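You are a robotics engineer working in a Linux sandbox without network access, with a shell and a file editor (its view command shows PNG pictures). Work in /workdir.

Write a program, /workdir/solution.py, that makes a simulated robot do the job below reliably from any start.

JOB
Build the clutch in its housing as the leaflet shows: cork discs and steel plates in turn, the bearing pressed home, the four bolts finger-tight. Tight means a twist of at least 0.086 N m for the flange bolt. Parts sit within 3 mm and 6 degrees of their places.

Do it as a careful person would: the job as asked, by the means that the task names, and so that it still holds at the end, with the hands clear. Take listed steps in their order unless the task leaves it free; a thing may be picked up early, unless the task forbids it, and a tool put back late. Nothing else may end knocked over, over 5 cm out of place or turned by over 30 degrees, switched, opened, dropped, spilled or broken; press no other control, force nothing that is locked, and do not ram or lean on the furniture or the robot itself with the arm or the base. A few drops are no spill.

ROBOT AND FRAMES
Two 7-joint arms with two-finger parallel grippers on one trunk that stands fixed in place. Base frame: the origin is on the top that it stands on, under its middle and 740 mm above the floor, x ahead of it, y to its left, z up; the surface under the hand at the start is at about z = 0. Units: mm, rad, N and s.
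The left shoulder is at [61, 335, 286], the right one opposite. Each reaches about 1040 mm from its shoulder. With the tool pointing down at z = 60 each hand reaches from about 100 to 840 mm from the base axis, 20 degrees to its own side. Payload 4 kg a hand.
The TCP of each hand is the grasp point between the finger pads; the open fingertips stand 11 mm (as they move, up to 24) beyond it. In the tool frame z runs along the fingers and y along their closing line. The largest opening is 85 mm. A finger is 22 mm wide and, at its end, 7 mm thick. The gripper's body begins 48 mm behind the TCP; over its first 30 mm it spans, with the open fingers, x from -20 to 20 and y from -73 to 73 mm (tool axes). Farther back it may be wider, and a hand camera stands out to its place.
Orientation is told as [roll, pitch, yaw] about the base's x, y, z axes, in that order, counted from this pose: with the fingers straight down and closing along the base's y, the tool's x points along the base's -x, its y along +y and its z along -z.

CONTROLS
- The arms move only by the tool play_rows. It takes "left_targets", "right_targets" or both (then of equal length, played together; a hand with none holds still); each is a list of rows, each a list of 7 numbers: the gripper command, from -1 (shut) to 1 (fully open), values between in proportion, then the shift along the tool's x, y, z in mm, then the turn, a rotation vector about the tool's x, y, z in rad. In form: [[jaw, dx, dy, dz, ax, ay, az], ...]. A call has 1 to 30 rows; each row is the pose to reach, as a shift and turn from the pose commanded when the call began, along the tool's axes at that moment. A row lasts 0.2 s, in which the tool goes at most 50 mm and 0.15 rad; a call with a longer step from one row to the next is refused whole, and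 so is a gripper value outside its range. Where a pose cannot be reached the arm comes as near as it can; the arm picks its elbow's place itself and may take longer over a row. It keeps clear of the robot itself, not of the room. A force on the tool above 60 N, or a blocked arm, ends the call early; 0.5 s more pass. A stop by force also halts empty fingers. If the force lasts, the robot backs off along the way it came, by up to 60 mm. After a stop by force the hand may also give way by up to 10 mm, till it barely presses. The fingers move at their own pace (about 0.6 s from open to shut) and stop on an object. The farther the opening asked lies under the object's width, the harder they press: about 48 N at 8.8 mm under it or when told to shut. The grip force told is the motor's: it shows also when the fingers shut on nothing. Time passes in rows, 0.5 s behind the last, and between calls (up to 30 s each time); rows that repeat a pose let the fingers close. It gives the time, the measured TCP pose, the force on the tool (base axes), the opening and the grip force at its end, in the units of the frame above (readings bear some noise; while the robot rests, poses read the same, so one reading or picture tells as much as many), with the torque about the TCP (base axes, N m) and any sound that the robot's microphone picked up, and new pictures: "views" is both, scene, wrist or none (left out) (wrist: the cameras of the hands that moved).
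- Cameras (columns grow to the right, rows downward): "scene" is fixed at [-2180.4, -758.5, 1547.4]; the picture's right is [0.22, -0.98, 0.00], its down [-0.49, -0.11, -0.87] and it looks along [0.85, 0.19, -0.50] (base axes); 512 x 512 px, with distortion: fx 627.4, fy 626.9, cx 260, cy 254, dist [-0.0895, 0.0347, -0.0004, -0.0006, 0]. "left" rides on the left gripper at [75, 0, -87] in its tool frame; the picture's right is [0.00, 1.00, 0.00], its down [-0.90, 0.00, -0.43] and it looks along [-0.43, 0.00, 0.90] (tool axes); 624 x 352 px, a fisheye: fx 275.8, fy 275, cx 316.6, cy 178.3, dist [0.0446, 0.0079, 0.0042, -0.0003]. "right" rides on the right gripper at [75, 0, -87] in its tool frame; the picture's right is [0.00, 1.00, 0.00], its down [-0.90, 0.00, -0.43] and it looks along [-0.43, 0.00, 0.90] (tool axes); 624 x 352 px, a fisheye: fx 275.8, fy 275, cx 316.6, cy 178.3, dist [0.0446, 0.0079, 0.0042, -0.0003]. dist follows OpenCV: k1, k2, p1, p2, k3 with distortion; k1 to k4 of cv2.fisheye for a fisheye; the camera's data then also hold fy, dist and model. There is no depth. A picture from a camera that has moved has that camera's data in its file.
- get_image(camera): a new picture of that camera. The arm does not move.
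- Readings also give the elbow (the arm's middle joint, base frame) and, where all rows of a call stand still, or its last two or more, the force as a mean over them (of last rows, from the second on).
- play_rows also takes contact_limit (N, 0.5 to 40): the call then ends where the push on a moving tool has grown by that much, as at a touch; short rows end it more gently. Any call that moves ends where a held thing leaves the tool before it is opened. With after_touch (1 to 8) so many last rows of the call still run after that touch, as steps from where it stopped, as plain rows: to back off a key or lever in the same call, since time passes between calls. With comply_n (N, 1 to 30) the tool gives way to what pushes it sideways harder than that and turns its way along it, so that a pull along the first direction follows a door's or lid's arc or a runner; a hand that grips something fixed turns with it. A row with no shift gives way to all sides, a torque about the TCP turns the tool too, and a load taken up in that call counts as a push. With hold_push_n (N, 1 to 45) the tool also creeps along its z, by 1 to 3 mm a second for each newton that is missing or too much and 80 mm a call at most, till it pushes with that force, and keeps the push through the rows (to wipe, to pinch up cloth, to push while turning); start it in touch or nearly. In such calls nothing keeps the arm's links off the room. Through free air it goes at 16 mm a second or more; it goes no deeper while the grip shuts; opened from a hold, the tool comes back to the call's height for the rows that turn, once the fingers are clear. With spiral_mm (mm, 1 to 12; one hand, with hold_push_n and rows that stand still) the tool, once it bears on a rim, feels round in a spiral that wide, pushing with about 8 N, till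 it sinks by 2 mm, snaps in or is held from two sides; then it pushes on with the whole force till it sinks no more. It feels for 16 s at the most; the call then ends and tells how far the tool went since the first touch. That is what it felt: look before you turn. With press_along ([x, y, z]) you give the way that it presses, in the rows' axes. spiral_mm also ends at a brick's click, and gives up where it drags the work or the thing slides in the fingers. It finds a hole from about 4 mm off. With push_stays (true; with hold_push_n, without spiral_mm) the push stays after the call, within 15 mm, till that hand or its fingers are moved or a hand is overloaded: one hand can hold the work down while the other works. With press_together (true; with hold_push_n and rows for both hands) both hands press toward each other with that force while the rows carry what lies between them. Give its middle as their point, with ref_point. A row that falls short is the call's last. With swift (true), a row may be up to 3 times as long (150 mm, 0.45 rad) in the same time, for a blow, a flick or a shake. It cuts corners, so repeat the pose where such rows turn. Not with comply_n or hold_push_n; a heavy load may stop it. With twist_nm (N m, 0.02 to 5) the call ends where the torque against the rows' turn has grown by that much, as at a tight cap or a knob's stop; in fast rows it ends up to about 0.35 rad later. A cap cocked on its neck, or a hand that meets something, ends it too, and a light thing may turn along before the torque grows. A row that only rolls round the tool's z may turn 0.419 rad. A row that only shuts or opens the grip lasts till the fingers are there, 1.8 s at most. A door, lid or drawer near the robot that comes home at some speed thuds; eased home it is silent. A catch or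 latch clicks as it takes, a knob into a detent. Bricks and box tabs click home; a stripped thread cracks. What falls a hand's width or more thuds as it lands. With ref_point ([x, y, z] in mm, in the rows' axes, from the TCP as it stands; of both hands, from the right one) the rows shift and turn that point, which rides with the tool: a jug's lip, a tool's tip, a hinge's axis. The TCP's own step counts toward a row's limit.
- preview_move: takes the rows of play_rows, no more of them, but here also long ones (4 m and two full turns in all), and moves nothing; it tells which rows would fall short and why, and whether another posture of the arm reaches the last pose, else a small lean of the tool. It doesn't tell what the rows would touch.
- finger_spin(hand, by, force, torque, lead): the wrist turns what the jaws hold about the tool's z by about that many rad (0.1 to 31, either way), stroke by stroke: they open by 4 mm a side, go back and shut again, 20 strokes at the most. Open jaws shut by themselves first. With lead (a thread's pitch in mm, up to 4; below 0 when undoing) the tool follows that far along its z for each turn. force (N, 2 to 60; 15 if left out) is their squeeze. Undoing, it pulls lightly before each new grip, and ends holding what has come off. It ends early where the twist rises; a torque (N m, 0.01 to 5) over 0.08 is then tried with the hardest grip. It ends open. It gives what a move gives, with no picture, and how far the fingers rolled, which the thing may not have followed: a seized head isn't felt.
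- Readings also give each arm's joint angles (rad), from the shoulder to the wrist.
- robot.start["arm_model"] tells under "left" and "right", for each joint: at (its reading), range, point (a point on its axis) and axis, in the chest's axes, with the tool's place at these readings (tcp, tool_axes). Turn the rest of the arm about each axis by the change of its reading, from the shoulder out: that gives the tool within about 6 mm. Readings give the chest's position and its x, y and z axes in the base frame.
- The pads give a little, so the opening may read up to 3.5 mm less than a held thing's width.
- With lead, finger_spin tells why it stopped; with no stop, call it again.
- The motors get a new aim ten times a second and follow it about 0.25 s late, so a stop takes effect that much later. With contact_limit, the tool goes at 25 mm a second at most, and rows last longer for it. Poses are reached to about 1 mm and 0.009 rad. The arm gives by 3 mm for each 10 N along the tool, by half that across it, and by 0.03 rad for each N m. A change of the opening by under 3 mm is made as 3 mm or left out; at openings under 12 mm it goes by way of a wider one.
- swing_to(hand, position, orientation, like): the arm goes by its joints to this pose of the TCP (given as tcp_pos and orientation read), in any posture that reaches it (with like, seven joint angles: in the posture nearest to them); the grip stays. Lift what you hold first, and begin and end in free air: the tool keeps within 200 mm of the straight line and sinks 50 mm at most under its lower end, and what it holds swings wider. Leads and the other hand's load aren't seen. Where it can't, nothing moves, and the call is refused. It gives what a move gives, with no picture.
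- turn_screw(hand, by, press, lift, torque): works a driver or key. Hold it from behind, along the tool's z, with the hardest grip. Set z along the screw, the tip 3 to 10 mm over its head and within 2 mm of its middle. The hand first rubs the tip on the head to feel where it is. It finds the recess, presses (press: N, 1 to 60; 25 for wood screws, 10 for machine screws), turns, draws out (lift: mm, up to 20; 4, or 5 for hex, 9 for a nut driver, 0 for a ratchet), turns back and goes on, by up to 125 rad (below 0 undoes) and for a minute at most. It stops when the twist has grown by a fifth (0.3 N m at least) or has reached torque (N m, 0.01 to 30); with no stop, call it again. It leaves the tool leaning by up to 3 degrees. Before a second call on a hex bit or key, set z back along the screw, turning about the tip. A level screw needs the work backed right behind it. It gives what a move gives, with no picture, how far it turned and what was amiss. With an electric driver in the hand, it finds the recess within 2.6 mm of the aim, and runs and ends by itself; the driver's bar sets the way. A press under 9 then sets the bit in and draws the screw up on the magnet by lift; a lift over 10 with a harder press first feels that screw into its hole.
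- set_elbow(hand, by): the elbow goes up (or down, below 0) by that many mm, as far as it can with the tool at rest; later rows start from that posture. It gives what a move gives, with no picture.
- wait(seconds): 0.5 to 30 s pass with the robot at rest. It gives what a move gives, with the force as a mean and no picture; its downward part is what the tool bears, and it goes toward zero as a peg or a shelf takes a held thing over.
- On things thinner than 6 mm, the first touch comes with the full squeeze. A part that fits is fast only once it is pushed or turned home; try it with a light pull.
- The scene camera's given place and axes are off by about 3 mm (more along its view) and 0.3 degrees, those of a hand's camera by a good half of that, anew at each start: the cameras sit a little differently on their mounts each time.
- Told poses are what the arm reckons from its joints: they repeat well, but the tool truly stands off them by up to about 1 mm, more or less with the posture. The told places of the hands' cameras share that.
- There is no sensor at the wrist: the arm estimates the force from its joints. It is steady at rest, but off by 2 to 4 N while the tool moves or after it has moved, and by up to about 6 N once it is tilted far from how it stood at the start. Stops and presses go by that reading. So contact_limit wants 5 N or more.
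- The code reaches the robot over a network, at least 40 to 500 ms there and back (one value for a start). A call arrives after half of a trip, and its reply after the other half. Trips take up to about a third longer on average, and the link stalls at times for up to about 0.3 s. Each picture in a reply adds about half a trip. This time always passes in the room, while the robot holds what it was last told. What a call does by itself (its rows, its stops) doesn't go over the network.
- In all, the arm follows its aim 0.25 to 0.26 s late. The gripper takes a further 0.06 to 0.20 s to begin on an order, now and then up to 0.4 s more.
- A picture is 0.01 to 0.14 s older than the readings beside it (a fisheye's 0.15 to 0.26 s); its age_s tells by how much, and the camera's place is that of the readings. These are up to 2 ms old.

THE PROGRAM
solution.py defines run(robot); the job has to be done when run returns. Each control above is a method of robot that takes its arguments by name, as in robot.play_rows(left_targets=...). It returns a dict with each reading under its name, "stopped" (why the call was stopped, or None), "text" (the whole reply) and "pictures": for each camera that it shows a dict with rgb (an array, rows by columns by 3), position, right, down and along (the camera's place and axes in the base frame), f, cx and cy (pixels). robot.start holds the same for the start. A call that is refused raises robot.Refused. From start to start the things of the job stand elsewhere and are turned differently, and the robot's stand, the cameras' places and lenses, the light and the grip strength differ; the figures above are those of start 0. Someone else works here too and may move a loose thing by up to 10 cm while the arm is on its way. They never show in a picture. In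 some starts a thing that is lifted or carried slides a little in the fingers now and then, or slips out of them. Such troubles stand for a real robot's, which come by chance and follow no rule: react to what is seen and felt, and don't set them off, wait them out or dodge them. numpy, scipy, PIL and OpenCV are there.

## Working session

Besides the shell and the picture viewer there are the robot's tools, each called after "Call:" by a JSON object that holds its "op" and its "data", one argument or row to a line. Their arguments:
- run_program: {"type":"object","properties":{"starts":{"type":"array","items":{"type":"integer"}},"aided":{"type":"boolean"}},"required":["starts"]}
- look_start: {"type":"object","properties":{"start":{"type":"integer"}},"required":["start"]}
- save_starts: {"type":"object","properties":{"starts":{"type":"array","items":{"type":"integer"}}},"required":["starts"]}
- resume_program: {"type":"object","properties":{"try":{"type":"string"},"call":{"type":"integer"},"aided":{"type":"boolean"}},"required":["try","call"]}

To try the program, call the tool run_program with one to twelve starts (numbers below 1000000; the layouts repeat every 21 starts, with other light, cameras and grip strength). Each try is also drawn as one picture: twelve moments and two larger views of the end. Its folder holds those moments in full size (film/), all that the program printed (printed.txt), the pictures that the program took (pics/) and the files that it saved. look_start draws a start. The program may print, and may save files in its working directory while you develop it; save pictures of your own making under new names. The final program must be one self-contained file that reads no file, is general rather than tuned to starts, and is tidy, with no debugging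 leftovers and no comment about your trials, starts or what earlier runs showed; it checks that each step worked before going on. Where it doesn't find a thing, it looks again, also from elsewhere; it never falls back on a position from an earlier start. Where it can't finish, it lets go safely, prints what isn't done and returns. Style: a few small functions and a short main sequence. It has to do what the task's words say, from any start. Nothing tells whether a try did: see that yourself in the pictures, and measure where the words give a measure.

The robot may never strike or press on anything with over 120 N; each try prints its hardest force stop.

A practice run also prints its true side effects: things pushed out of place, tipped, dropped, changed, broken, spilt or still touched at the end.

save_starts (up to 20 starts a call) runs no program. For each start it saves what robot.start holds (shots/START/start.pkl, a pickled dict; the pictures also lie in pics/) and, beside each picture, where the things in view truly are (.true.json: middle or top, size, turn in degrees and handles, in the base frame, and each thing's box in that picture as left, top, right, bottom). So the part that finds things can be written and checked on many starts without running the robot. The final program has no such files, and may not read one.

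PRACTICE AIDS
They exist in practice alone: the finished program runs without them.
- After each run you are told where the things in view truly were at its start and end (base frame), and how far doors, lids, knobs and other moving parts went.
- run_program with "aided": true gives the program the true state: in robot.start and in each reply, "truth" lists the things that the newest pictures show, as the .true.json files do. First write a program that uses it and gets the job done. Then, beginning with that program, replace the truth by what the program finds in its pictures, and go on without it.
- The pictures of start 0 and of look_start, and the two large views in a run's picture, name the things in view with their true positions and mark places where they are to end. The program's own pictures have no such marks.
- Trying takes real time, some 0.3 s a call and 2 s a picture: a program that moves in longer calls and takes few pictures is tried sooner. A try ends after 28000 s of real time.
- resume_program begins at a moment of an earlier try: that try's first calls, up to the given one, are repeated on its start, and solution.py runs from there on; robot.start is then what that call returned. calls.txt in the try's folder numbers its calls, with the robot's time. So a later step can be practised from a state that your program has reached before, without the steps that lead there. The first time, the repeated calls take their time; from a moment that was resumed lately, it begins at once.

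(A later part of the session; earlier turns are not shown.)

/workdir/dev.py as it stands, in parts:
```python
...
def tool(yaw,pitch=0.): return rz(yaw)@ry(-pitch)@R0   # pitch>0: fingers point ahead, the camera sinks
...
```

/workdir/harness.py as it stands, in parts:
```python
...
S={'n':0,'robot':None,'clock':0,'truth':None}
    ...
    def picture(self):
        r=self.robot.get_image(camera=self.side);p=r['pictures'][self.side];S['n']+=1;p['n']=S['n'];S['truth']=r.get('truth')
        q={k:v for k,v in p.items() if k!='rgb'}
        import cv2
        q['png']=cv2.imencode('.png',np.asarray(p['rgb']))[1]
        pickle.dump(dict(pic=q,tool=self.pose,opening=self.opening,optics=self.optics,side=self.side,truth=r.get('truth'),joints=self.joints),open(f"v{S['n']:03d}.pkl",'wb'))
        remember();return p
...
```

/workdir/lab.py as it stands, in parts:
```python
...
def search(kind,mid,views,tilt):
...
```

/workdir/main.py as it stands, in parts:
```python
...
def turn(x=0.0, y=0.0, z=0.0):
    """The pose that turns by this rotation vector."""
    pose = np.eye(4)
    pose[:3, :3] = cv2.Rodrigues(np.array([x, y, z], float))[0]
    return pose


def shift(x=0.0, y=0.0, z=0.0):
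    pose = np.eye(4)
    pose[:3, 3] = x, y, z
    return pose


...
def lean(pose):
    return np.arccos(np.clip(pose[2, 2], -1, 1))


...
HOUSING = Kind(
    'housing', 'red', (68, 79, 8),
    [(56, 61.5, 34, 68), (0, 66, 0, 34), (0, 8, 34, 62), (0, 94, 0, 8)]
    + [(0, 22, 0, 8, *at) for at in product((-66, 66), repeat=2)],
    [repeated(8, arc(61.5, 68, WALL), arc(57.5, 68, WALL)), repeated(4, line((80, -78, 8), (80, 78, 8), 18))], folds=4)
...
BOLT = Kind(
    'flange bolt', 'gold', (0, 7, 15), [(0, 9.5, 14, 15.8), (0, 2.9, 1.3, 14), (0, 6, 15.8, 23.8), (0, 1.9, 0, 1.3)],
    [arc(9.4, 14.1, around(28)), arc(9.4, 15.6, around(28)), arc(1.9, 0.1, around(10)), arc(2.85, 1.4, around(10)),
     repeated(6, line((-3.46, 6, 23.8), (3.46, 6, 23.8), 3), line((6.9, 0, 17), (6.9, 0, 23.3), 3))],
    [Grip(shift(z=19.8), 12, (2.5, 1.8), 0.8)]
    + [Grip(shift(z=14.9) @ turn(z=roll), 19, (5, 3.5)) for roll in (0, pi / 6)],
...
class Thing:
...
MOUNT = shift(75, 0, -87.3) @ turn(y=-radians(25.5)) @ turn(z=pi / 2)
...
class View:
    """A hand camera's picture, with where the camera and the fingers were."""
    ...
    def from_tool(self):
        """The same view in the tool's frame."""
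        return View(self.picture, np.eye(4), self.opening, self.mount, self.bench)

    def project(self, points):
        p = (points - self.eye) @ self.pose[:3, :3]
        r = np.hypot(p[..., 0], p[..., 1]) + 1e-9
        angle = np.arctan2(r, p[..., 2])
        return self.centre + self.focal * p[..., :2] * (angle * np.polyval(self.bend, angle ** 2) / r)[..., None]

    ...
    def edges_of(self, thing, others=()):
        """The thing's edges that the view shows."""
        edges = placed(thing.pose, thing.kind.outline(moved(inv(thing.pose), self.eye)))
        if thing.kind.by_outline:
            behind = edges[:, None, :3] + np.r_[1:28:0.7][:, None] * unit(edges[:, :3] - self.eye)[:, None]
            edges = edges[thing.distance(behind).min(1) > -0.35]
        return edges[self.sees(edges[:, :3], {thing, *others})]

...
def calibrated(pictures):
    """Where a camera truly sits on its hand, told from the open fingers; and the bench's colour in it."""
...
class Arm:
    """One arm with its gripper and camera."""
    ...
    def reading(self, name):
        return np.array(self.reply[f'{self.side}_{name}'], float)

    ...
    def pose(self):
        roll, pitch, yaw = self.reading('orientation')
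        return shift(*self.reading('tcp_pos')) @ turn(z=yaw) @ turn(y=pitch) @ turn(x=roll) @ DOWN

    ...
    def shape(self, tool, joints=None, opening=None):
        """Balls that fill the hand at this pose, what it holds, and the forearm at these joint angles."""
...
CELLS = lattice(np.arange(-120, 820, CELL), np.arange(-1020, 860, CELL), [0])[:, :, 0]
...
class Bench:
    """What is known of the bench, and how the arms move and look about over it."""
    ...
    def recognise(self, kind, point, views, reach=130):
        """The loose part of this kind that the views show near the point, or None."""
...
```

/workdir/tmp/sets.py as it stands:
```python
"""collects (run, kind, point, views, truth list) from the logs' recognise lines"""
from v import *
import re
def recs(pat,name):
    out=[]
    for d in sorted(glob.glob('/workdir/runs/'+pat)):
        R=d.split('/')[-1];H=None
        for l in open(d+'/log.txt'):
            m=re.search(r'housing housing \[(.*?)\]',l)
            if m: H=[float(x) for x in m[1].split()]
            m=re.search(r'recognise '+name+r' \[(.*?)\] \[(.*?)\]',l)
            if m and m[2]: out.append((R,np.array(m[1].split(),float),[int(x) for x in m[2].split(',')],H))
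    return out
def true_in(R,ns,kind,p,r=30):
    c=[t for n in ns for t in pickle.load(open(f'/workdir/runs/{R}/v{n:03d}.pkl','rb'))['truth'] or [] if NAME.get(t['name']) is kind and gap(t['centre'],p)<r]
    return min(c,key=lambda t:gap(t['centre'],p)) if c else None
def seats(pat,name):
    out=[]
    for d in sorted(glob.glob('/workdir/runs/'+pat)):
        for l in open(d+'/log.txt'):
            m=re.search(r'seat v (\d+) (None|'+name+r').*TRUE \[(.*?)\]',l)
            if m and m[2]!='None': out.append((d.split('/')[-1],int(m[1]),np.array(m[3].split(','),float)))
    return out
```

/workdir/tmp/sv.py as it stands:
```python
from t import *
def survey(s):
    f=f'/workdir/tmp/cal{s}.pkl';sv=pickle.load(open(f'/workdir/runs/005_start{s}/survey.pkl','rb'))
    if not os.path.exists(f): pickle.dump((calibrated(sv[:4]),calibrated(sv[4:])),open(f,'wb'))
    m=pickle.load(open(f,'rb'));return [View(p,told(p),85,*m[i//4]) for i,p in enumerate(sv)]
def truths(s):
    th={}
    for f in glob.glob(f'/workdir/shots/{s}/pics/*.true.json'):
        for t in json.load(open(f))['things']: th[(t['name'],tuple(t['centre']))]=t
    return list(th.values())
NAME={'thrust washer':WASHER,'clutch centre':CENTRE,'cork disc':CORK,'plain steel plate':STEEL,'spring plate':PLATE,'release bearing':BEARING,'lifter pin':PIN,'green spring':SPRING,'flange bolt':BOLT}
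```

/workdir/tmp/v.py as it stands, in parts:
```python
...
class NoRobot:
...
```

View /workdir/runs/034_start1050/film.png

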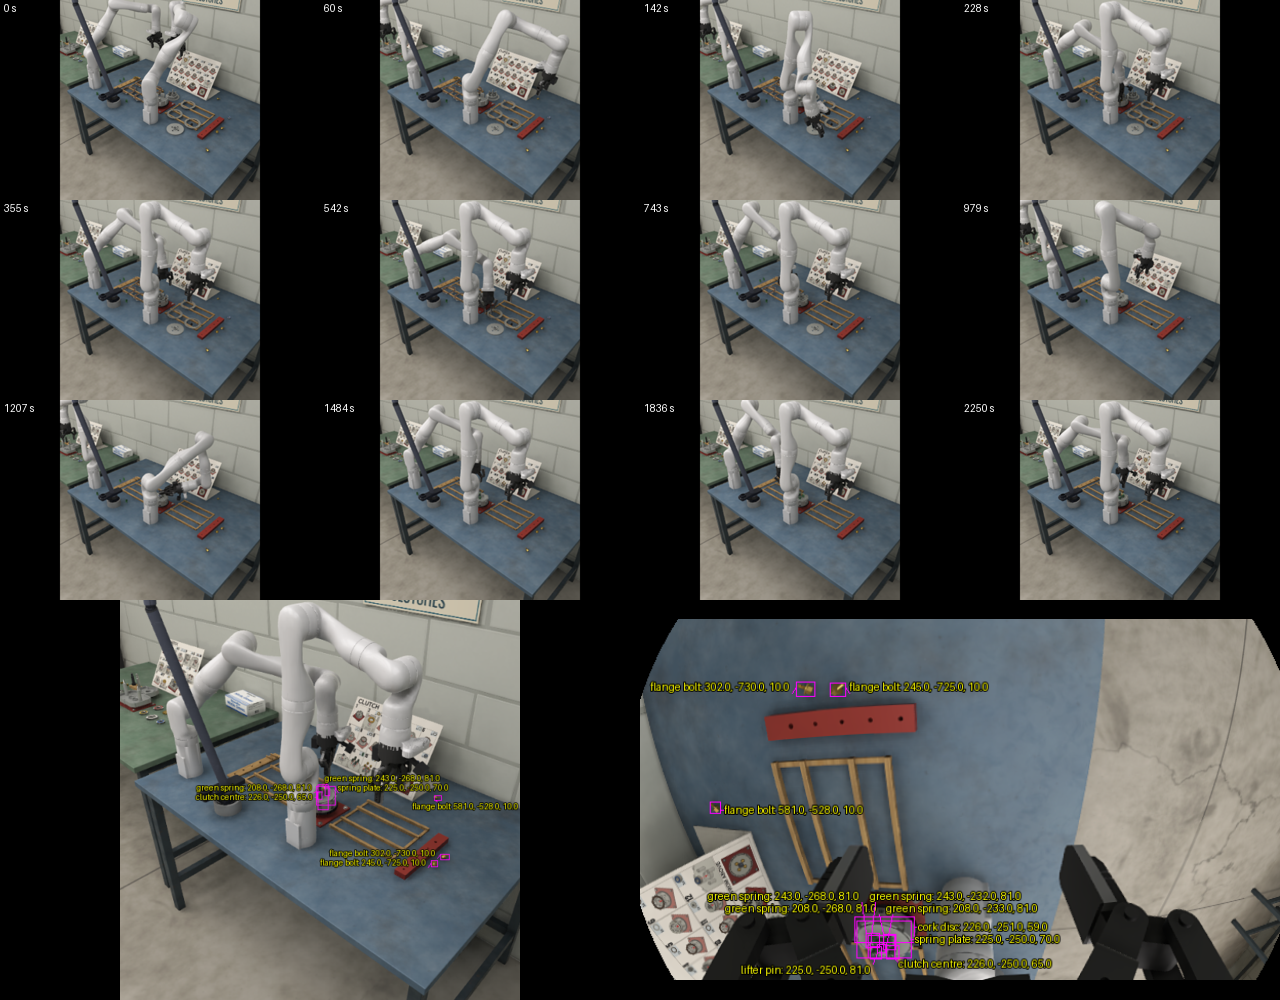

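```bash
cd /workdir/tmp; cat v.py | head -40; cat > last.py <<'EOF'
import sys,glob,json,cv2,numpy as np,os
def pics(run):
    fs=glob.glob(f'/workdir/runs/{run}/pics/*.png');return sorted((int(os.path.basename(f).split('_')[0]),f) for f in fs if 'scene' not in f)
def crop(f,pt,half=70,size=300):
    j=json.load(open(f[:-4]+'.json'));im=cv2.imread(f)
    R=np.array([j['right'],j['down'],j['along']]);p=R@(np.array(pt)-j['position']);r=np.hypot(*p[:2]);a=np.arctan2(r,p[2])
    k=j['dist'];a=a*(1+k[0]*a**2+k[1]*a**4+k[2]*a**6+k[3]*a**8);u=np.array([j['cx'],j['cy']])+np.array([j['f'],j['fy']])*p[:2]*a/r
    h=half*j['f']/np.linalg.norm(p)
    M=np.array([[size/2/h,0,size/2-u[0]*size/2/h],[0,size/2/h,size/2-u[1]*size/2/h]])
    return cv2.warpAffine(im,M,(size,size),flags=cv2.INTER_CUBIC)
def grid(ims,n):
    ims=ims+[0*ims[0]]*(-len(ims)%n);return np.vstack([np.hstack(ims[i:i+n]) for i in range(0,len(ims),n)])
def tag(im,t): cv2.putText(im,str(t),(4,16),0,.55,(0,255,255),1,cv2.LINE_AA);return im
EOF
python3 - <<'EOF'
from last import *
P=pics('034_start1050');T={int(l.split()[0]):l.split()[1] for l in open('/workdir/runs/034_start1050/calls.txt') if l[0].isdigit()}
print([(n,T.get(n)) for n,f in P[-48:]])
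cv2.imwrite('a.png',grid([tag(crop(f,(226,-250,85)),(n,T.get(n))) for n,f in P[-48:-28]],5))
EOF
```

```text
from sv import *
def V(run,n):
    d=pickle.load(open(f'/workdir/runs/{run}/v{n:03d}.pkl','rb'));p=dict(d['pic']);p['rgb']=cv2.imdecode(p['png'],1)
    op=d['optics']
    if op is None:
        for f in sorted(glob.glob(f'/workdir/runs/{run}/v*.pkl'))[::-1]:
            e=pickle.load(open(f,'rb'))
            if e['side']==d['side'] and e['optics'] is not None: op=e['optics'];break
    if op is None:
        es=[pickle.load(open(f,'rb')) for f in sorted(glob.glob(f'/workdir/runs/{run}/v*.pkl'))[:12]]
        op=calibrated([{**e['pic'],'rgb':cv2.imdecode(e['pic']['png'],1)} for e in es if e['side']==d['side']])
    v=View(p,d['tool'],d['opening'],*op);v.truth=d['truth'];v.side=d['side'];v.joints=d['joints'];v.optics=op;return v
RUNS=['016_start20']+[f'017_start{s}' for s in (0,1,3,4,5,7,9,11,14,16,17,18)]
KIND={k.name:k for k in NAME.values()}
class NoRobot:
    start=pickle.load(open('/workdir/shots/0/start.pkl','rb'))
def world(R):
    b=Bench(NoRobot());b.views=[V(R,i) for i in range(1,13)];f=f'/workdir/tmp/w_{R}.pkl'
    if not os.path.exists(f):
        top,l,h=bench_and_leaflet(b.views,CELLS);b.leaflet,b.leaflet_half=l,h;top&=b.room(CELLS.reshape(-1,3)+30*UP,b.arms[0]).reshape(top.shape)>0
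        b.top=top;b.look_at=lambda p:[V(R,13),V(R,14)];H=b.locate_housing();pickle.dump((top,l,h,H.pose),open(f,'wb'))
    b.top,b.leaflet,b.leaflet_half,H=pickle.load(open(f,'rb'));b.housing=Thing(HOUSING,H);b.wall=CELLS[b.top][:,0].max()-5
    looks,tr=pickle.load(open(f'/workdir/runs/{R}/looks.pkl','rb'));return b,looks,tr
def nearest_true(tr,kind,p):
    c=[t for t in tr if NAME.get(t['name']) is kind and gap(t['centre'],p)<25]
    return min(c,key=lambda t:gap(t['centre'],p)) if c else None
[(1030, '1801.0'), (1048, '1851.5'), (1053, '1858.9'), (1068, '1910.7'), (1071, '1913.9'), (1075, '1919.2'), (1078, '1922.2'), (1081, '1925.9'), (1092, '1974.9'), (1095, '1981.0'), (1098, '1984.0'), (1101, '1990.7'), (1104, '2016.5'), (1115, '2035.5'), (1118, '2040.6'), (1121, '2043.4'), (1124, '2047.1'), (1127, '2074.8'), (1137, '2089.3'), (1140, '2094.9'), (1143, '2097.9'), (1146, '2100.8'), (1149, '2131.2'), (1160, '2145.4'), (1163, '2150.2'), (1166, '2153.3'), (1169, '2156.2'), (1172, '2188.3'), (1182, '2201.2'), (1185, '2205.9'), (1188, '2208.9'), (1191, '2216.1'), (1194, '2243.5'), (1205, None), (1208, None), (1211, None), (1214, None), (1217, None), (1227, None), (1230, None), (1233, None), (1236, None), (1239, None), (1250, None), (1253, None), (1256, None), (1259, None), (1262, None)]
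```

View /workdir/tmp/a.png

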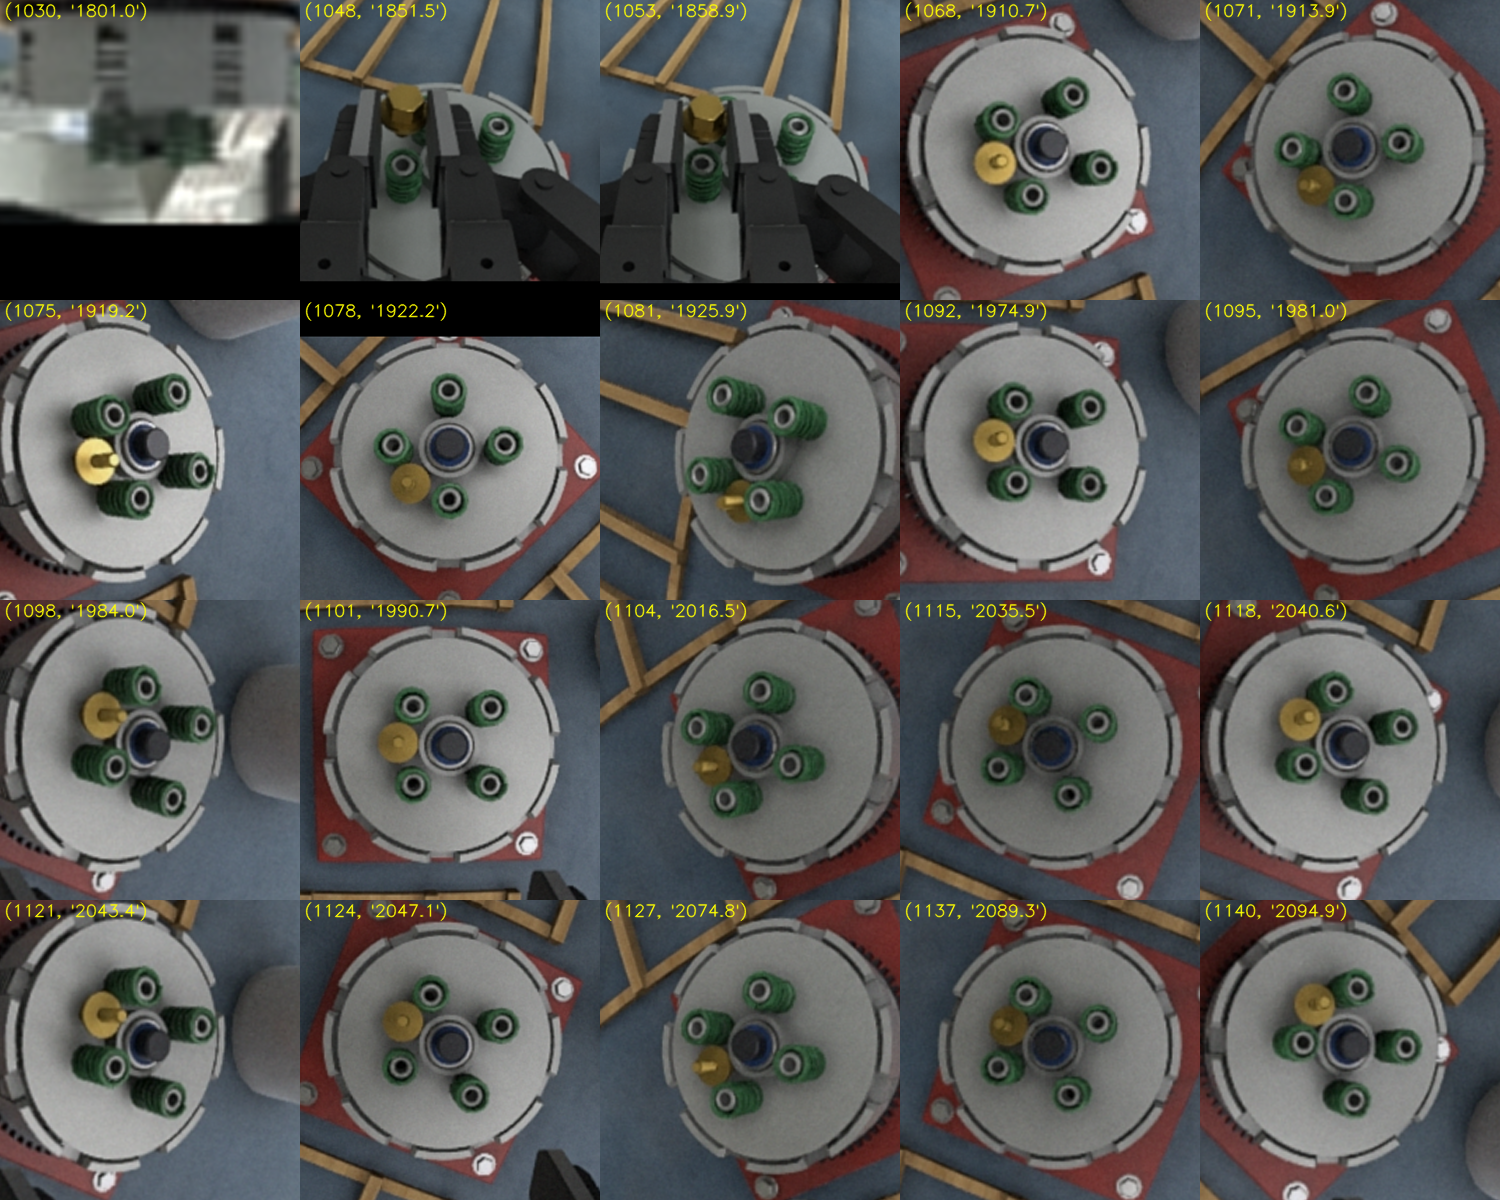

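```bash
cd /workdir/tmp; cat > ver.py <<'EOF'
# montage for checking a run by eye: washer seated, stack from the side, end state
import sys,re
from last import *
def housing(run,P):
    best=None
    for x in (226,276):
        for y in range(-300,101,50):
            s=0
            for n,f in P[-3:]:
                c=crop(f,(x,y,85),30,60).astype(int);s+=((c[...,2]>c[...,0]+40)&(c[...,1]>c[...,0]+25)).sum()+((c[...,1]>c[...,0]+12)&(c[...,1]>c[...,2]+12)).sum()
            if best is None or s>best[0]: best=s,x,y
    return best[1:]
def info(f,pt):
    j=json.load(open(f[:-4]+'.json'));d=np.array(pt)-j['position'];return np.linalg.norm(d),np.degrees(np.arccos(d@j['along']/np.linalg.norm(d))),np.hypot(*d[:2])
rows=[]
for run in sys.argv[2:]:
    P=pics(run);x,y=housing(run,P)
    near=[(n,f) for n,f in P if info(f,(x,y,60))[0]<270 and info(f,(x,y,60))[1]<35]
    def gold(f):
        c=crop(f,(x,y,38),24,60).astype(int);return ((c[...,2]>c[...,0]+40)&(c[...,1]>c[...,0]+25)).sum()
    w=max([p for p in near[:22] if info(p[1],(x,y,38))[0]>160],key=lambda p:gold(p[1]))
    side=max(near[-40:],key=lambda p:info(p[1],(x,y,50))[2])
    rows+=[tag(crop(w[1],(x,y,40),70,250),run[9:]+' washer'),tag(crop(side[1],(x,y,55),70,250),'side'),tag(crop(near[-1][1],(x,y,85),60,250),'end')]
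cv2.imwrite(sys.argv[1],grid(rows,6))
EOF
python3 ver.py a.png 034_start{1054,1055,1056,1057,1058,1060,1062,1064,1063,1066,1051}
```

```text
/workdir/tmp/ver.py:14: RuntimeWarning: invalid value encountered in arccos
  j=json.load(open(f[:-4]+'.json'));d=np.array(pt)-j['position'];return np.linalg.norm(d),np.degrees(np.arccos(d@j['along']/np.linalg.norm(d))),np.hypot(*d[:2])
```

View /workdir/tmp/a.png

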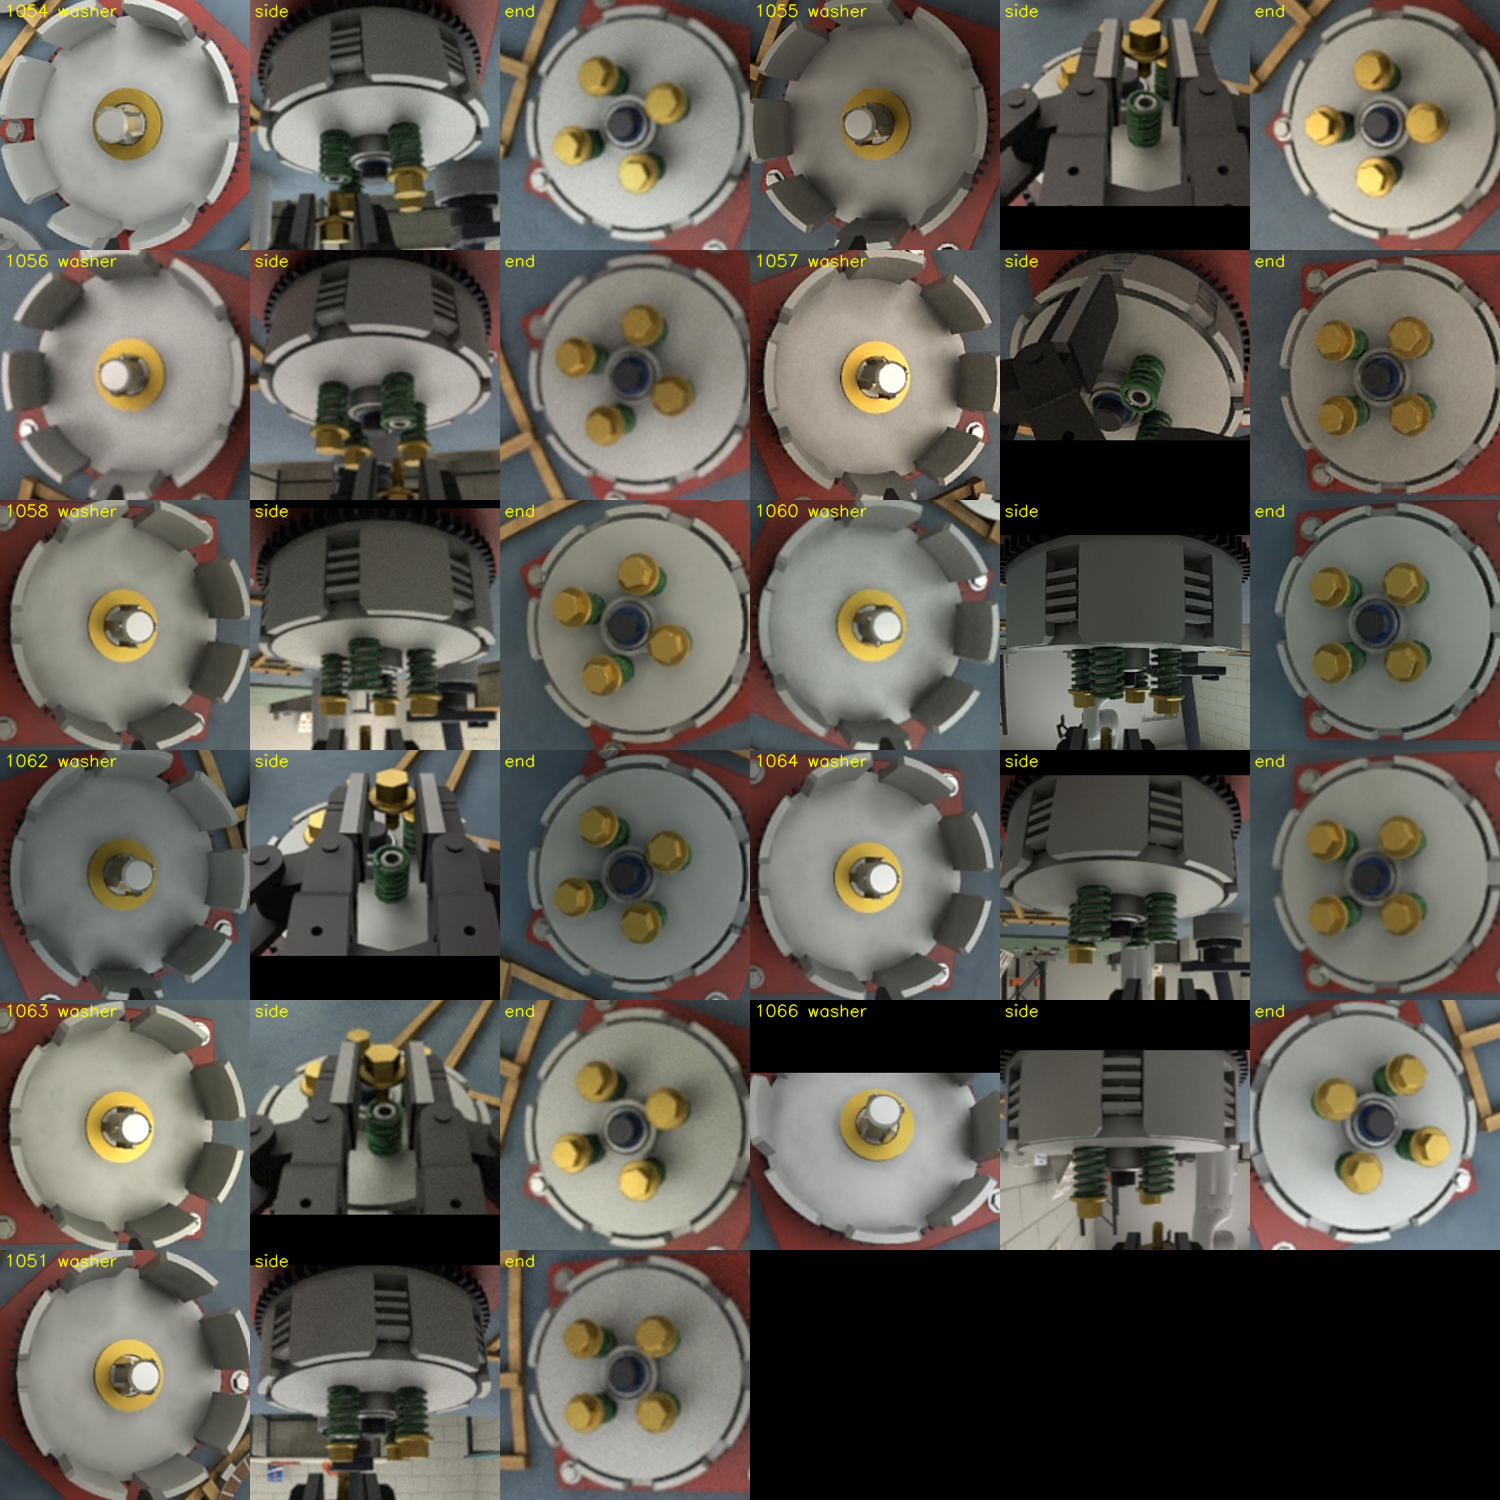

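```bash
cd /workdir; sed -n '980,1050p' runs/034_start1050/calls.txt | awk '{printf "%s %s %s; ",$1,$2,$4}'; echo; head -c 700 runs/034_start1050/calls.txt; echo; cat xp.py; cat tmp/dbg.py; cat runs/034_start1050/pics/1053_right.json
```

```text
980 1681.0 swing_to; 981 1682.5 play_rows; 982 1682.7 get_image; 983 1684.9 play_rows; 984 1685.9 play_rows; 985 1687.0 play_rows; 986 1688.1 play_rows; 987 1688.2 get_image; 988 1690.4 play_rows; 989 1691.4 play_rows; 990 1692.5 play_rows; 991 1694.0 play_rows; 992 1697.6 play_rows; 993 1698.9 play_rows; 994 1700.3 play_rows; 995 1701.6 play_rows; 996 1703.3 play_rows; 997 1704.7 play_rows; 998 1715.4 swing_to; 999 1720.7 swing_to; 1000 1727.8 swing_to; 1001 1728.9 play_rows; 1002 1729.0 get_image; 1003 1730.8 play_rows; 1004 1731.9 play_rows; 1005 1732.1 get_image; 1006 1736.1 play_rows; 1007 1737.2 play_rows; 1008 1737.3 get_image; 1009 1739.1 play_rows; 1010 1740.2 play_rows; 1011 1740.4 get_image; 1012 1742.2 play_rows; 1013 1743.3 play_rows; 1014 1743.5 get_image; 1015 1773.1 play_rows; 1016 1774.3 play_rows; 1017 1780.5 swing_to; 1018 1781.6 play_rows; 1019 1783.5 play_rows; 1020 1785.4 play_rows; 1021 1787.1 play_rows; 1022 1788.8 play_rows; 1023 1790.6 play_rows; 1024 1791.7 play_rows; 1025 1791.9 get_image; 1026 1793.5 play_rows; 1027 1794.6 play_rows; 1028 1794.7 get_image; 1029 1799.9 play_rows; 1030 1801.0 play_rows; 1031 1801.2 get_image; 1032 1803.0 play_rows; 1033 1804.1 play_rows; 1034 1804.2 get_image; 1035 1806.1 play_rows; 1036 1807.2 play_rows; 1037 1807.3 get_image; 1038 1836.3 play_rows; 1039 1838.6 play_rows; 1040 1839.7 play_rows; 1041 1841.7 play_rows; 1042 1843.5 play_rows; 1043 1845.2 play_rows; 1044 1846.9 play_rows; 1045 1848.6 play_rows; 1046 1849.7 play_rows; 1047 1849.8 get_image; 1048 1851.5 play_rows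; 1049 1852.6 play_rows; 1050 1852.8 get_image; 
1 10.0 s swing_to
2 15.7 s swing_to
3 16.8 s play_rows
4 16.9 s get_image
5 18.7 s play_rows
6 19.8 s play_rows
7 19.9 s get_image
8 21.8 s play_rows
9 22.9 s play_rows
10 23.1 s get_image
11 25.0 s play_rows
12 26.1 s play_rows
13 26.2 s get_image
14 28.0 s play_rows
15 29.1 s play_rows
16 29.2 s get_image
17 31.0 s play_rows
18 32.0 s play_rows
19 32.3 s get_image
20 42.0 s swing_to
21 48.2 s swing_to
22 49.3 s play_rows
23 49.5 s get_image
24 51.2 s play_rows
25 52.3 s play_rows
26 52.4 s get_image
27 54.2 s play_rows
28 55.3 s play_rows
29 55.4 s get_image
30 57.2 s play_rows
31 58.3 s play_rows
32 58.4 s get_image
33 60.4 s play_rows
34 61.4 s play_rows
35 61.8 s get_image
36 63.5 s pla
from harness import *
from main import *
import glob
sys.path.insert(0,'/workdir/tmp')
def setup(robot,R):
    install(robot);S['cap']=1e9
    b=Bench(robot)
    for f in sorted(glob.glob(f'/workdir/runs/{R}/v*.pkl'))[12:]:
        e=pickle.load(open(f,'rb'))
        if e['optics'] is not None: b.arms[e['side']!='left'].optics=e['optics']
    import re
    m=[re.search(r'housing housing \[(.*?)\]',x) for x in open(f'/workdir/runs/{R}/log.txt')];H=[float(x) for x in next(x for x in m if x)[1].split()]
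    b.housing=Thing(HOUSING,shift(H[0],H[1],H[2]-34));b.leaflet=shift(900);b.wall=900
    for a in b.arms: a.asked=round(a.opening)
    return b
def true_thing(arm,kind,name,near):
    arm.look();c=min([x for x in S['truth'] if name in x['name']],key=lambda x:gap(x['centre'],near))
    return Thing(kind,shift(*c['centre'])@turn(z=radians(c['yaw']))@shift(z=-kind.height/2)),c
def full(robot,R):
    import dbg
    b=setup(robot,R);o=dbg.bench_of(R)
    b.views,b.top,b.leaflet,b.leaflet_half,b.wall=o.views,o.top,o.leaflet,o.leaflet_half,o.wall
    return b
from sets import *
def bench_of(R):
    b=Bench(NoRobot());f=f'/workdir/tmp/w_{R}.pkl';b.views=[V(R,i) for i in range(1,13)]
    if not os.path.exists(f):
        top,l,h=bench_and_leaflet(b.views,CELLS);b.leaflet,b.leaflet_half=l,h;top&=b.room(CELLS.reshape(-1,3)+30*UP,b.arms[0]).reshape(top.shape)>0
        m=[re.search(r'housing housing \[(.*?)\]',x) for x in open(f'/workdir/runs/{R}/log.txt')];H=[float(x) for x in next(x for x in m if x)[1].split()]
        pickle.dump((top,l,h,shift(H[0],H[1],H[2]-34)),open(f,'wb'))
    b.top,b.leaflet,b.leaflet_half,H=pickle.load(open(f,'rb'));b.housing=Thing(HOUSING,H);b.wall=CELLS[b.top][:,0].max()-10;return b
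def heightmap(t,vs,z,half=70):
    h=clutter(vs,t);c=lattice(t.middle[0]+np.arange(half,-half,-.5),t.middle[1]+np.arange(half,-half,-.5),[z])[:,:,0]
    im=cv2.applyColorMap(np.clip((h(c)+2)*9,0,255).astype('u1'),cv2.COLORMAP_JET)[...,::-1].copy();return im
def why(b,t,vs):
    from collections import Counter
    C=Counter();heights=clutter(vs,t);turns=np.array([t.pose@turn(z=a) for a in around(t.kind.folds or 16)]);others=[o for o in b.things if o is not t]
    for g,arm in product(grasps(t.kind),b.arms):
        for cost,pose,j in by_ease(b,arm,turns,g):
            tool=pose@g.tool;o=g.width+7;shape=np.vstack([arm.shape(tool,j,o),arm.shape(tool,None,g.width)]);low=shape[shape[:,2]<28]
            passed=np.vstack([moved(inv(shift(z=l)@tool),t.body) for l in (0,4,8,14)])
            C[arm.side,g.width,'body' if not b.is_clear(shape,arm,others) else 'clutter' if not (heights(low[:,:3])<low[:,2]-low[:,3]-.3).all() else 'self' if finger_distance(passed,o).min()<=.5 else 'ok' if b.over(arm,tool) else 'over']+=1
    return dict(C)
{"position": [212.6, -155.3, 214.8], "right": [-0.9321, -0.3622, 0.0022], "down": [-0.2358, 0.6022, -0.7627], "along": [0.275, -0.7114, -0.6468], "f": 275.8, "cx": 316.6, "cy": 178.3, "fy": 275.0, "dist": [0.0446, 0.0079, 0.0042, -0.0003], "model": "fisheye", "age_s": 0.231}
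```

```bash
cd /workdir/tmp; python3 - <<'EOF'
from last import *
P=pics('034_start1050');C=[l.split() for l in open('/workdir/runs/034_start1050/calls.txt')]
G=[c for c in C if c[-1]=='get_image'];print(len(P),len(G),P[:3])
P=P[len(P)-len(G):]
for (n,f),c in zip(P,G):
    if 985<n<1085: print(n,c[:2],json.load(open(f[:-4]+'.json'))['position'],f[-9:])
print([ (c[0],c[1],c[3]) for c in C[966:1003]])
EOF
```

```text
232 230 [(0, '/workdir/runs/034_start1050/pics/000_left.png'), (0, '/workdir/runs/034_start1050/pics/000_right.png'), (6, '/workdir/runs/034_start1050/pics/006_left.png')]
990 ['928', '1566.5'] [345.0, -265.8, 199.0] right.png
1003 ['941', '1593.9'] [298.8, -290.4, 275.6] _left.png
1006 ['944', '1596.9'] [200.0, -224.6, 274.8] _left.png
1009 ['947', '1602.1'] [184.3, -208.2, 273.2] _left.png
1012 ['950', '1605.0'] [280.8, -272.8, 273.2] _left.png
1016 ['954', '1624.4'] [163.9, -850.9, 202.4] right.png
1020 ['958', '1628.3'] [80.1, -767.4, 202.8] right.png
1024 ['962', '1633.6'] [33.4, -877.1, 202.8] right.png
1030 ['967', '1651.6'] [41.4, -883.4, 91.0] right.png
1048 ['982', '1682.7'] [213.4, -154.5, 222.8] right.png
1053 ['987', '1688.2'] [212.6, -155.3, 214.8] right.png
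1068 ['1002', '1729.0'] [298.9, -256.8, 291.1] _left.png
1071 ['1005', '1732.1'] [201.6, -192.0, 290.6] _left.png
1075 ['1008', '1737.3'] [351.9, -279.7, 253.4] _left.png
1078 ['1011', '1740.4'] [242.6, -234.4, 252.4] _left.png
1081 ['1014', '1743.5'] [195.9, -123.6, 252.7] _left.png
[('967', '1651.6', 'get_image'), ('968', '1653.0', 'play_rows'), ('969', '1654.1', 'play_rows'), ('970', '1655.2', 'play_rows'), ('971', '1656.3', 'play_rows'), ('972', '1657.9', 'play_rows'), ('973', '1659.2', 'play_rows'), ('974', '1660.9', 'play_rows'), ('975', '1662.4', 'play_rows'), ('976', '1667.4', 'swing_to'), ('977', '1670.9', 'swing_to'), ('978', '1673.1', 'swing_to'), ('979', '1675.0', 'swing_to'), ('980', '1681.0', 'swing_to'), ('981', '1682.5', 'play_rows'), ('982', '1682.7', 'get_image'), ('983', '1684.9', 'play_rows'), ('984', '1685.9', 'play_rows'), ('985', '1687.0', 'play_rows'), ('986', '1688.1', 'play_rows'), ('987', '1688.2', 'get_image'), ('988', '1690.4', 'play_rows'), ('989', '1691.4', 'play_rows'), ('990', '1692.5', 'play_rows'), ('991', '1694.0', 'play_rows'), ('992', '1697.6', 'play_rows'), ('993', '1698.9', 'play_rows'), ('994', '1700.3', 'play_rows'), ('995', '1701.6', 'play_rows'), ('996', '1703.3', 'play_rows'), ('997', '1704.7', 'play_rows'), ('998', '1715.4', 'swing_to'), ('999', '1720.7', 'swing_to'), ('1000', '1727.8', 'swing_to'), ('1001', '1728.9', 'play_rows'), ('1002', '1729.0', 'get_image'), ('1003', '1730.8', 'play_rows')]
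```

```bash
cd /workdir; python3 - <<'EOF'
import glob,re,numpy as np
from collections import defaultdict
D=defaultdict(list)
for f in sorted(glob.glob('runs/02[2-9]_*/log.txt')+glob.glob('runs/03[0-3]_*/log.txt')):
    for l in open(f,errors='ignore'):
        m=re.search(r'load v (\d+) w ([\d.]+) .*\] (flange bolt|spring|lifter pin|bearing|thrust washer) \[(.*?)\] lean ([\d.]+).*TRUE \[(.*?)\] yaw (\S+) tilt (\S+)',l)
        if m:
            e=np.array(m[4].split(),float);t=np.array(m[6].split(','),float)
            tl=0 if m[8]=='None' else float(m[8])
            if e[2]>80 and np.linalg.norm(e-t)<20: D[m[3]].append((f.split('/')[1],int(m[1]),float(m[2]),(t-e).round(1),float(m[5]),tl))
for k,v in D.items():
    off=np.array([np.hypot(*x[3][:2]) for x in v]);tl=np.array([min(x[5],180-x[5]) for x in v])
    print(k,len(v),'off pct',np.percentile(off,[50,90,97]).round(1),'tilt>5',(tl>5).sum(),'tilt>10',(tl>10).sum())
    for x,o,t in zip(v,off,tl):
        if (o>2.6 or t>8) and k=='flange bolt': print('   ',x)
EOF
```

```text
bearing 72 off pct [0.6 1.3 1.5] tilt>5 0 tilt>10 0
lifter pin 71 off pct [0.8 1.4 1.6] tilt>5 0 tilt>10 0
spring 314 off pct [0.7 1.4 1.8] tilt>5 2 tilt>10 0
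flange bolt 47 off pct [0.9 1.9 2.7] tilt>5 4 tilt>10 2
    ('031_start330', 52, 18.4, array([-0.1,  0.4,  1.3]), 0.6, 9.0)
    ('031_start330', 53, 18.4, array([-0.5,  0.3,  1.7]), 0.2, 9.0)
    ('031_start332', 63, 18.7, array([-2.9, -0.5,  0.1]), 0.4, 48.0)
    ('031_start332', 64, 18.7, array([-3.1, -0.2, -0.1]), 0.4, 48.0)
```

```bash
cd /workdir; cat > solution.py <<'EOF'
import sys,os;sys.path.insert(0,'/workdir')
from harness import *
@guarded
def run(robot):
    a=M.Arm(robot,'right');a.picture()
    print([x for x in S['truth'] if 'bolt' in x['name']]);print(a.pose.round(2).tolist(),a.opening,a.reading('force'))
EOF
```

```text
(no output)
```

Call:
{"op": "resume_program", "data": {
  "try": "034_start1050",
  "call": 990,
  "aided": true
}}

```text
start 1050: the program ran to its end; ended at 1695 s after 1 calls; force stops 0; side effects: cl bolt is still touched; picture: runs/035_start1050/film.png
truly, at the start (base frame, mm): thrust washer middle [368.0, 175.0, 18.0], turned -90.0 degrees; clutch centre middle [370.0, -248.0, 27.0], turned -97.0 degrees; cork disc middle [196.0, -85.0, 14.0], turned -78.0 degrees; plain steel plate middle [205.0, -411.0, 13.0], turned -82.0 degrees; cork disc middle [196.0, 65.0, 14.0], turned -60.0 degrees; plain steel plate middle [207.0, -561.0, 13.0], turned -68.0 degrees; cork disc middle [346.0, -85.0, 14.0], turned -42.0 degrees; plain steel plate middle [355.0, -409.0, 13.0], turned -54.0 degrees; cork disc middle [346.0, 65.0, 14.0], turned -24.0 degrees; spring plate middle [93.0, -513.0, 9.0], turned -134.0 degrees; lifter pin middle [198.0, -561.0, 7.0], turned 105.0 degrees; green spring middle [287.0, 243.0, 12.0], turned 49.0 degrees; green spring middle [245.0, 239.0, 12.0], turned 136.0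 degrees; green spring middle [81.0, -45.0, 12.0], turned -151.0 degrees; green spring middle [-10.0, 204.0, 12.0], turned -14.0 degrees; release bearing middle [433.0, -705.0, 5.0], turned -156.0 degrees
truly, at the end (base frame, mm): thrust washer middle [226.0, -250.0, 36.0], turned -69.0 degrees; clutch centre middle [226.0, -250.0, 65.0], turned -91.0 degrees; cork disc middle [226.0, -250.0, 54.0], turned -90.0 degrees; plain steel plate middle [226.0, -250.0, 51.0], turned -46.0 degrees; cork disc middle [226.0, -250.0, 59.0], turned 45.0 degrees; cork disc middle [226.0, -250.0, 44.0], turned 45.0 degrees; plain steel plate middle [226.0, -250.0, 46.0], turned 179.0 degrees; cork disc middle [226.0, -250.0, 49.0], turned 45.0 degrees; spring plate middle [226.0, -250.0, 70.0], turned 89.0 degrees; green spring middle [274.0, 138.0, 8.0], turned 33.0 degrees; green spring middle [209.0, -268.0, 81.0], turned -124.0 degrees; green spring middle [243.0, -267.0, 81.0], turned 31.0 degrees; flange bolt middle [302.0, -730.0, 10.0], turned 151.0 degrees; flange bolt middle [245.0, -725.0, 10.0], turned 29.0 degrees; flange bolt middle [581.0, -528.0, 10.0], turned 113.0 degrees; flange bolt middle [246.0, -239.0, 106.0], turned 90.0 degrees
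[]
[[0.09, -0.93, 0.35, 236.9], [-0.24, -0.36, -0.9, -216.5], [0.97, -0.0, -0.26, 115.7], [0.0, 0.0, 0.0, 1.0]] 17.5 [-1.1  0.3  1.6]
```

```bash
cd /workdir/tmp; cat > un.py <<'EOF'
# views from the pictures of an unaided run
from v import *
import json,functools
from last import pics,tag
from last import grid as lgrid
def pic(f):
    j=json.load(open(f[:-4]+'.json'));j['rgb']=cv2.imread(f)[...,::-1].copy();return j
def tool_of(j):
    C=np.eye(4);C[:3,:3]=Rotation.from_matrix(np.array([j['right'],j['down'],j['along']]).T).as_matrix();C[:3,3]=j['position'];return C@inv(MOUNT)
@functools.cache
def optics(run,side): return calibrated([pic(f) for n,f in pics(run) if side in f and 0<n<75][:6])
def U(run,n,opening=85):
    f=dict(pics(run))[n];side='left' if 'left' in f else 'right';j=pic(f);j['n']=n
    v=View(j,tool_of(j),opening,*optics(run,side));v.side=side;return v
def zoom(v,pt,half=25,size=360,things=()):
    u=v.project(np.array(pt,float));h=half*v.focal[0]/norm(pt-v.eye);k=size/2/h
    im=cv2.warpAffine(np.ascontiguousarray(v.picture['rgb'][...,::-1]),np.array([[k,0,size/2-u[0]*k],[0,k,size/2-u[1]*k]]),(size,size),flags=cv2.INTER_CUBIC)
    for t,c in zip(things,((0,0,255),(0,255,0),(255,128,0))):
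        for p in v.project(v.edges_of(t)[:,:3]): cv2.circle(im,tuple(np.rint((p-u)*k+size/2).astype(int)),1,c,-1)
    return im
EOF
python3 - <<'EOF'
from un import *
R='034_start1050'
vs=[U(R,n) for n in (1016,1020,1024)]
b=Bench(NoRobot());b.housing=Thing(HOUSING,shift(226,-250));b.top=np.ones(CELLS.shape[:2],bool)
t=b.recognise(BOLT,np.array([80,-850,14.]),vs);print(t.middle,np.degrees(lean(t.pose)),t.score)
v=U(R,1030,31);print(v.tool.round(2))
ims=[zoom(x,t.middle,things=[t]) for x in vs+[v]]
print('bolt in tool at pick',(inv(shift(z=-28)@v.tool)@t.pose).round(2))
for n in (1048,1053):
    w=U(R,n,17.5).from_tool();load=Thing(BOLT,inv(shift(z=-28)@v.tool)@t.pose)
    ims+=[zoom(w,np.array([0,0,20.])),zoom(w,np.array([0,0,20.]),things=[load])]
cv2.imwrite('a.png',lgrid(ims,4))
EOF
```

```text
[  74.9  -765.09   10.21] 106.40164159371528 0.6877470355731226
[[  -0.23   -0.96    0.14   71.16]
 [  -0.82    0.27    0.5  -778.03]
 [  -0.52   -0.     -0.85   55.54]
 [   0.      0.      0.      1.  ]]
bolt in tool at pick [[  0.26   0.     0.97 -13.96]
 [  0.    -1.     0.    -0.08]
 [  0.97   0.    -0.26  24.88]
 [  0.     0.     0.     1.  ]]
```

View /workdir/tmp/a.png

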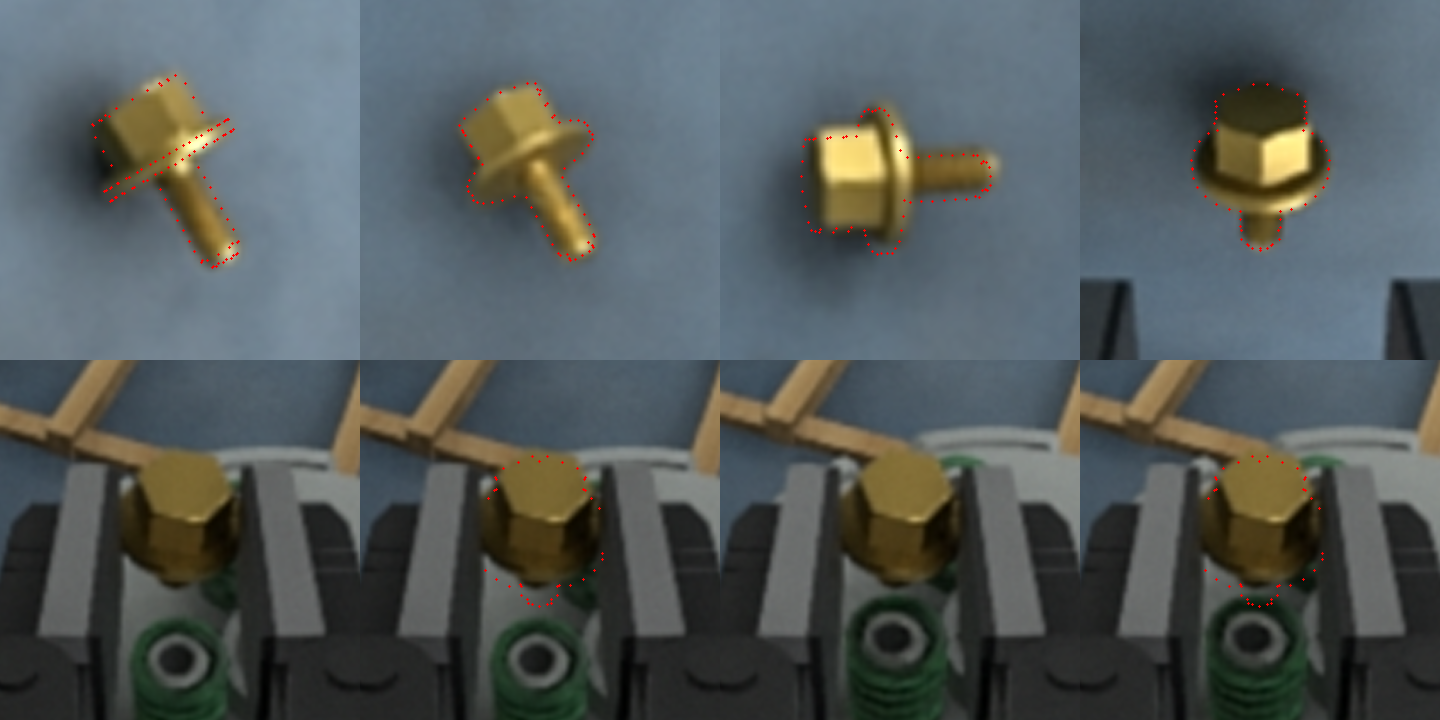

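```bash
cd /workdir/tmp; cat > ih.py <<'EOF'
# in-hand views of small parts from aided runs: (run, n, kind, reckoned pose, true middle, true tilt)
from un import *
import re
def dataset():
    out=[]
    for f in sorted(glob.glob('/workdir/runs/02[2-9]_*/log.txt')+glob.glob('/workdir/runs/03[0-3]_*/log.txt')):
        for l in open(f,errors='ignore'):
            m=re.search(r'load v (\d+) w ([\d.]+) .*\] (flange bolt|spring|lifter pin|bearing|thrust washer) \[(.*?)\] lean ([\d.]+) yaw (\S+) s\S+ *(?:TRUE \[(.*?)\] yaw (\S+) tilt (\S+))?',l)
            if m and float(m[5])<3:
                k=KIND[m[3]];e=np.array(m[4].split(),float);t=np.array(m[7].split(','),float) if m[7] else None
                if t is not None and norm(t-e)>20: t=None
                tl=None if t is None else 0 if m[9]=='None' else float(m[9])
                out.append((f.split('/')[3],int(m[1]),k,shift(*e)@turn(z=radians(float(m[6])))@shift(z=-k.height/2),t,tl))
    return out
if __name__=='__main__':
    D=[d for d in dataset() if d[2] is BOLT];print(len(D),sum(d[4] is not None for d in D))
    ims=[]
    for R,n,k,P,t,tl in D[::2][:48]:
        v=V(R,n);L=Thing(k,inv(v.tool)@P);w=v.from_tool()
        ims.append(tag(zoom(w,L.middle,20,200,[L]),f'{R[-3:]} {n} w{v.opening}'))
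    cv2.imwrite('a.png',lgrid(ims,8))
EOF
python3 ih.py
```

```text
174 47
```

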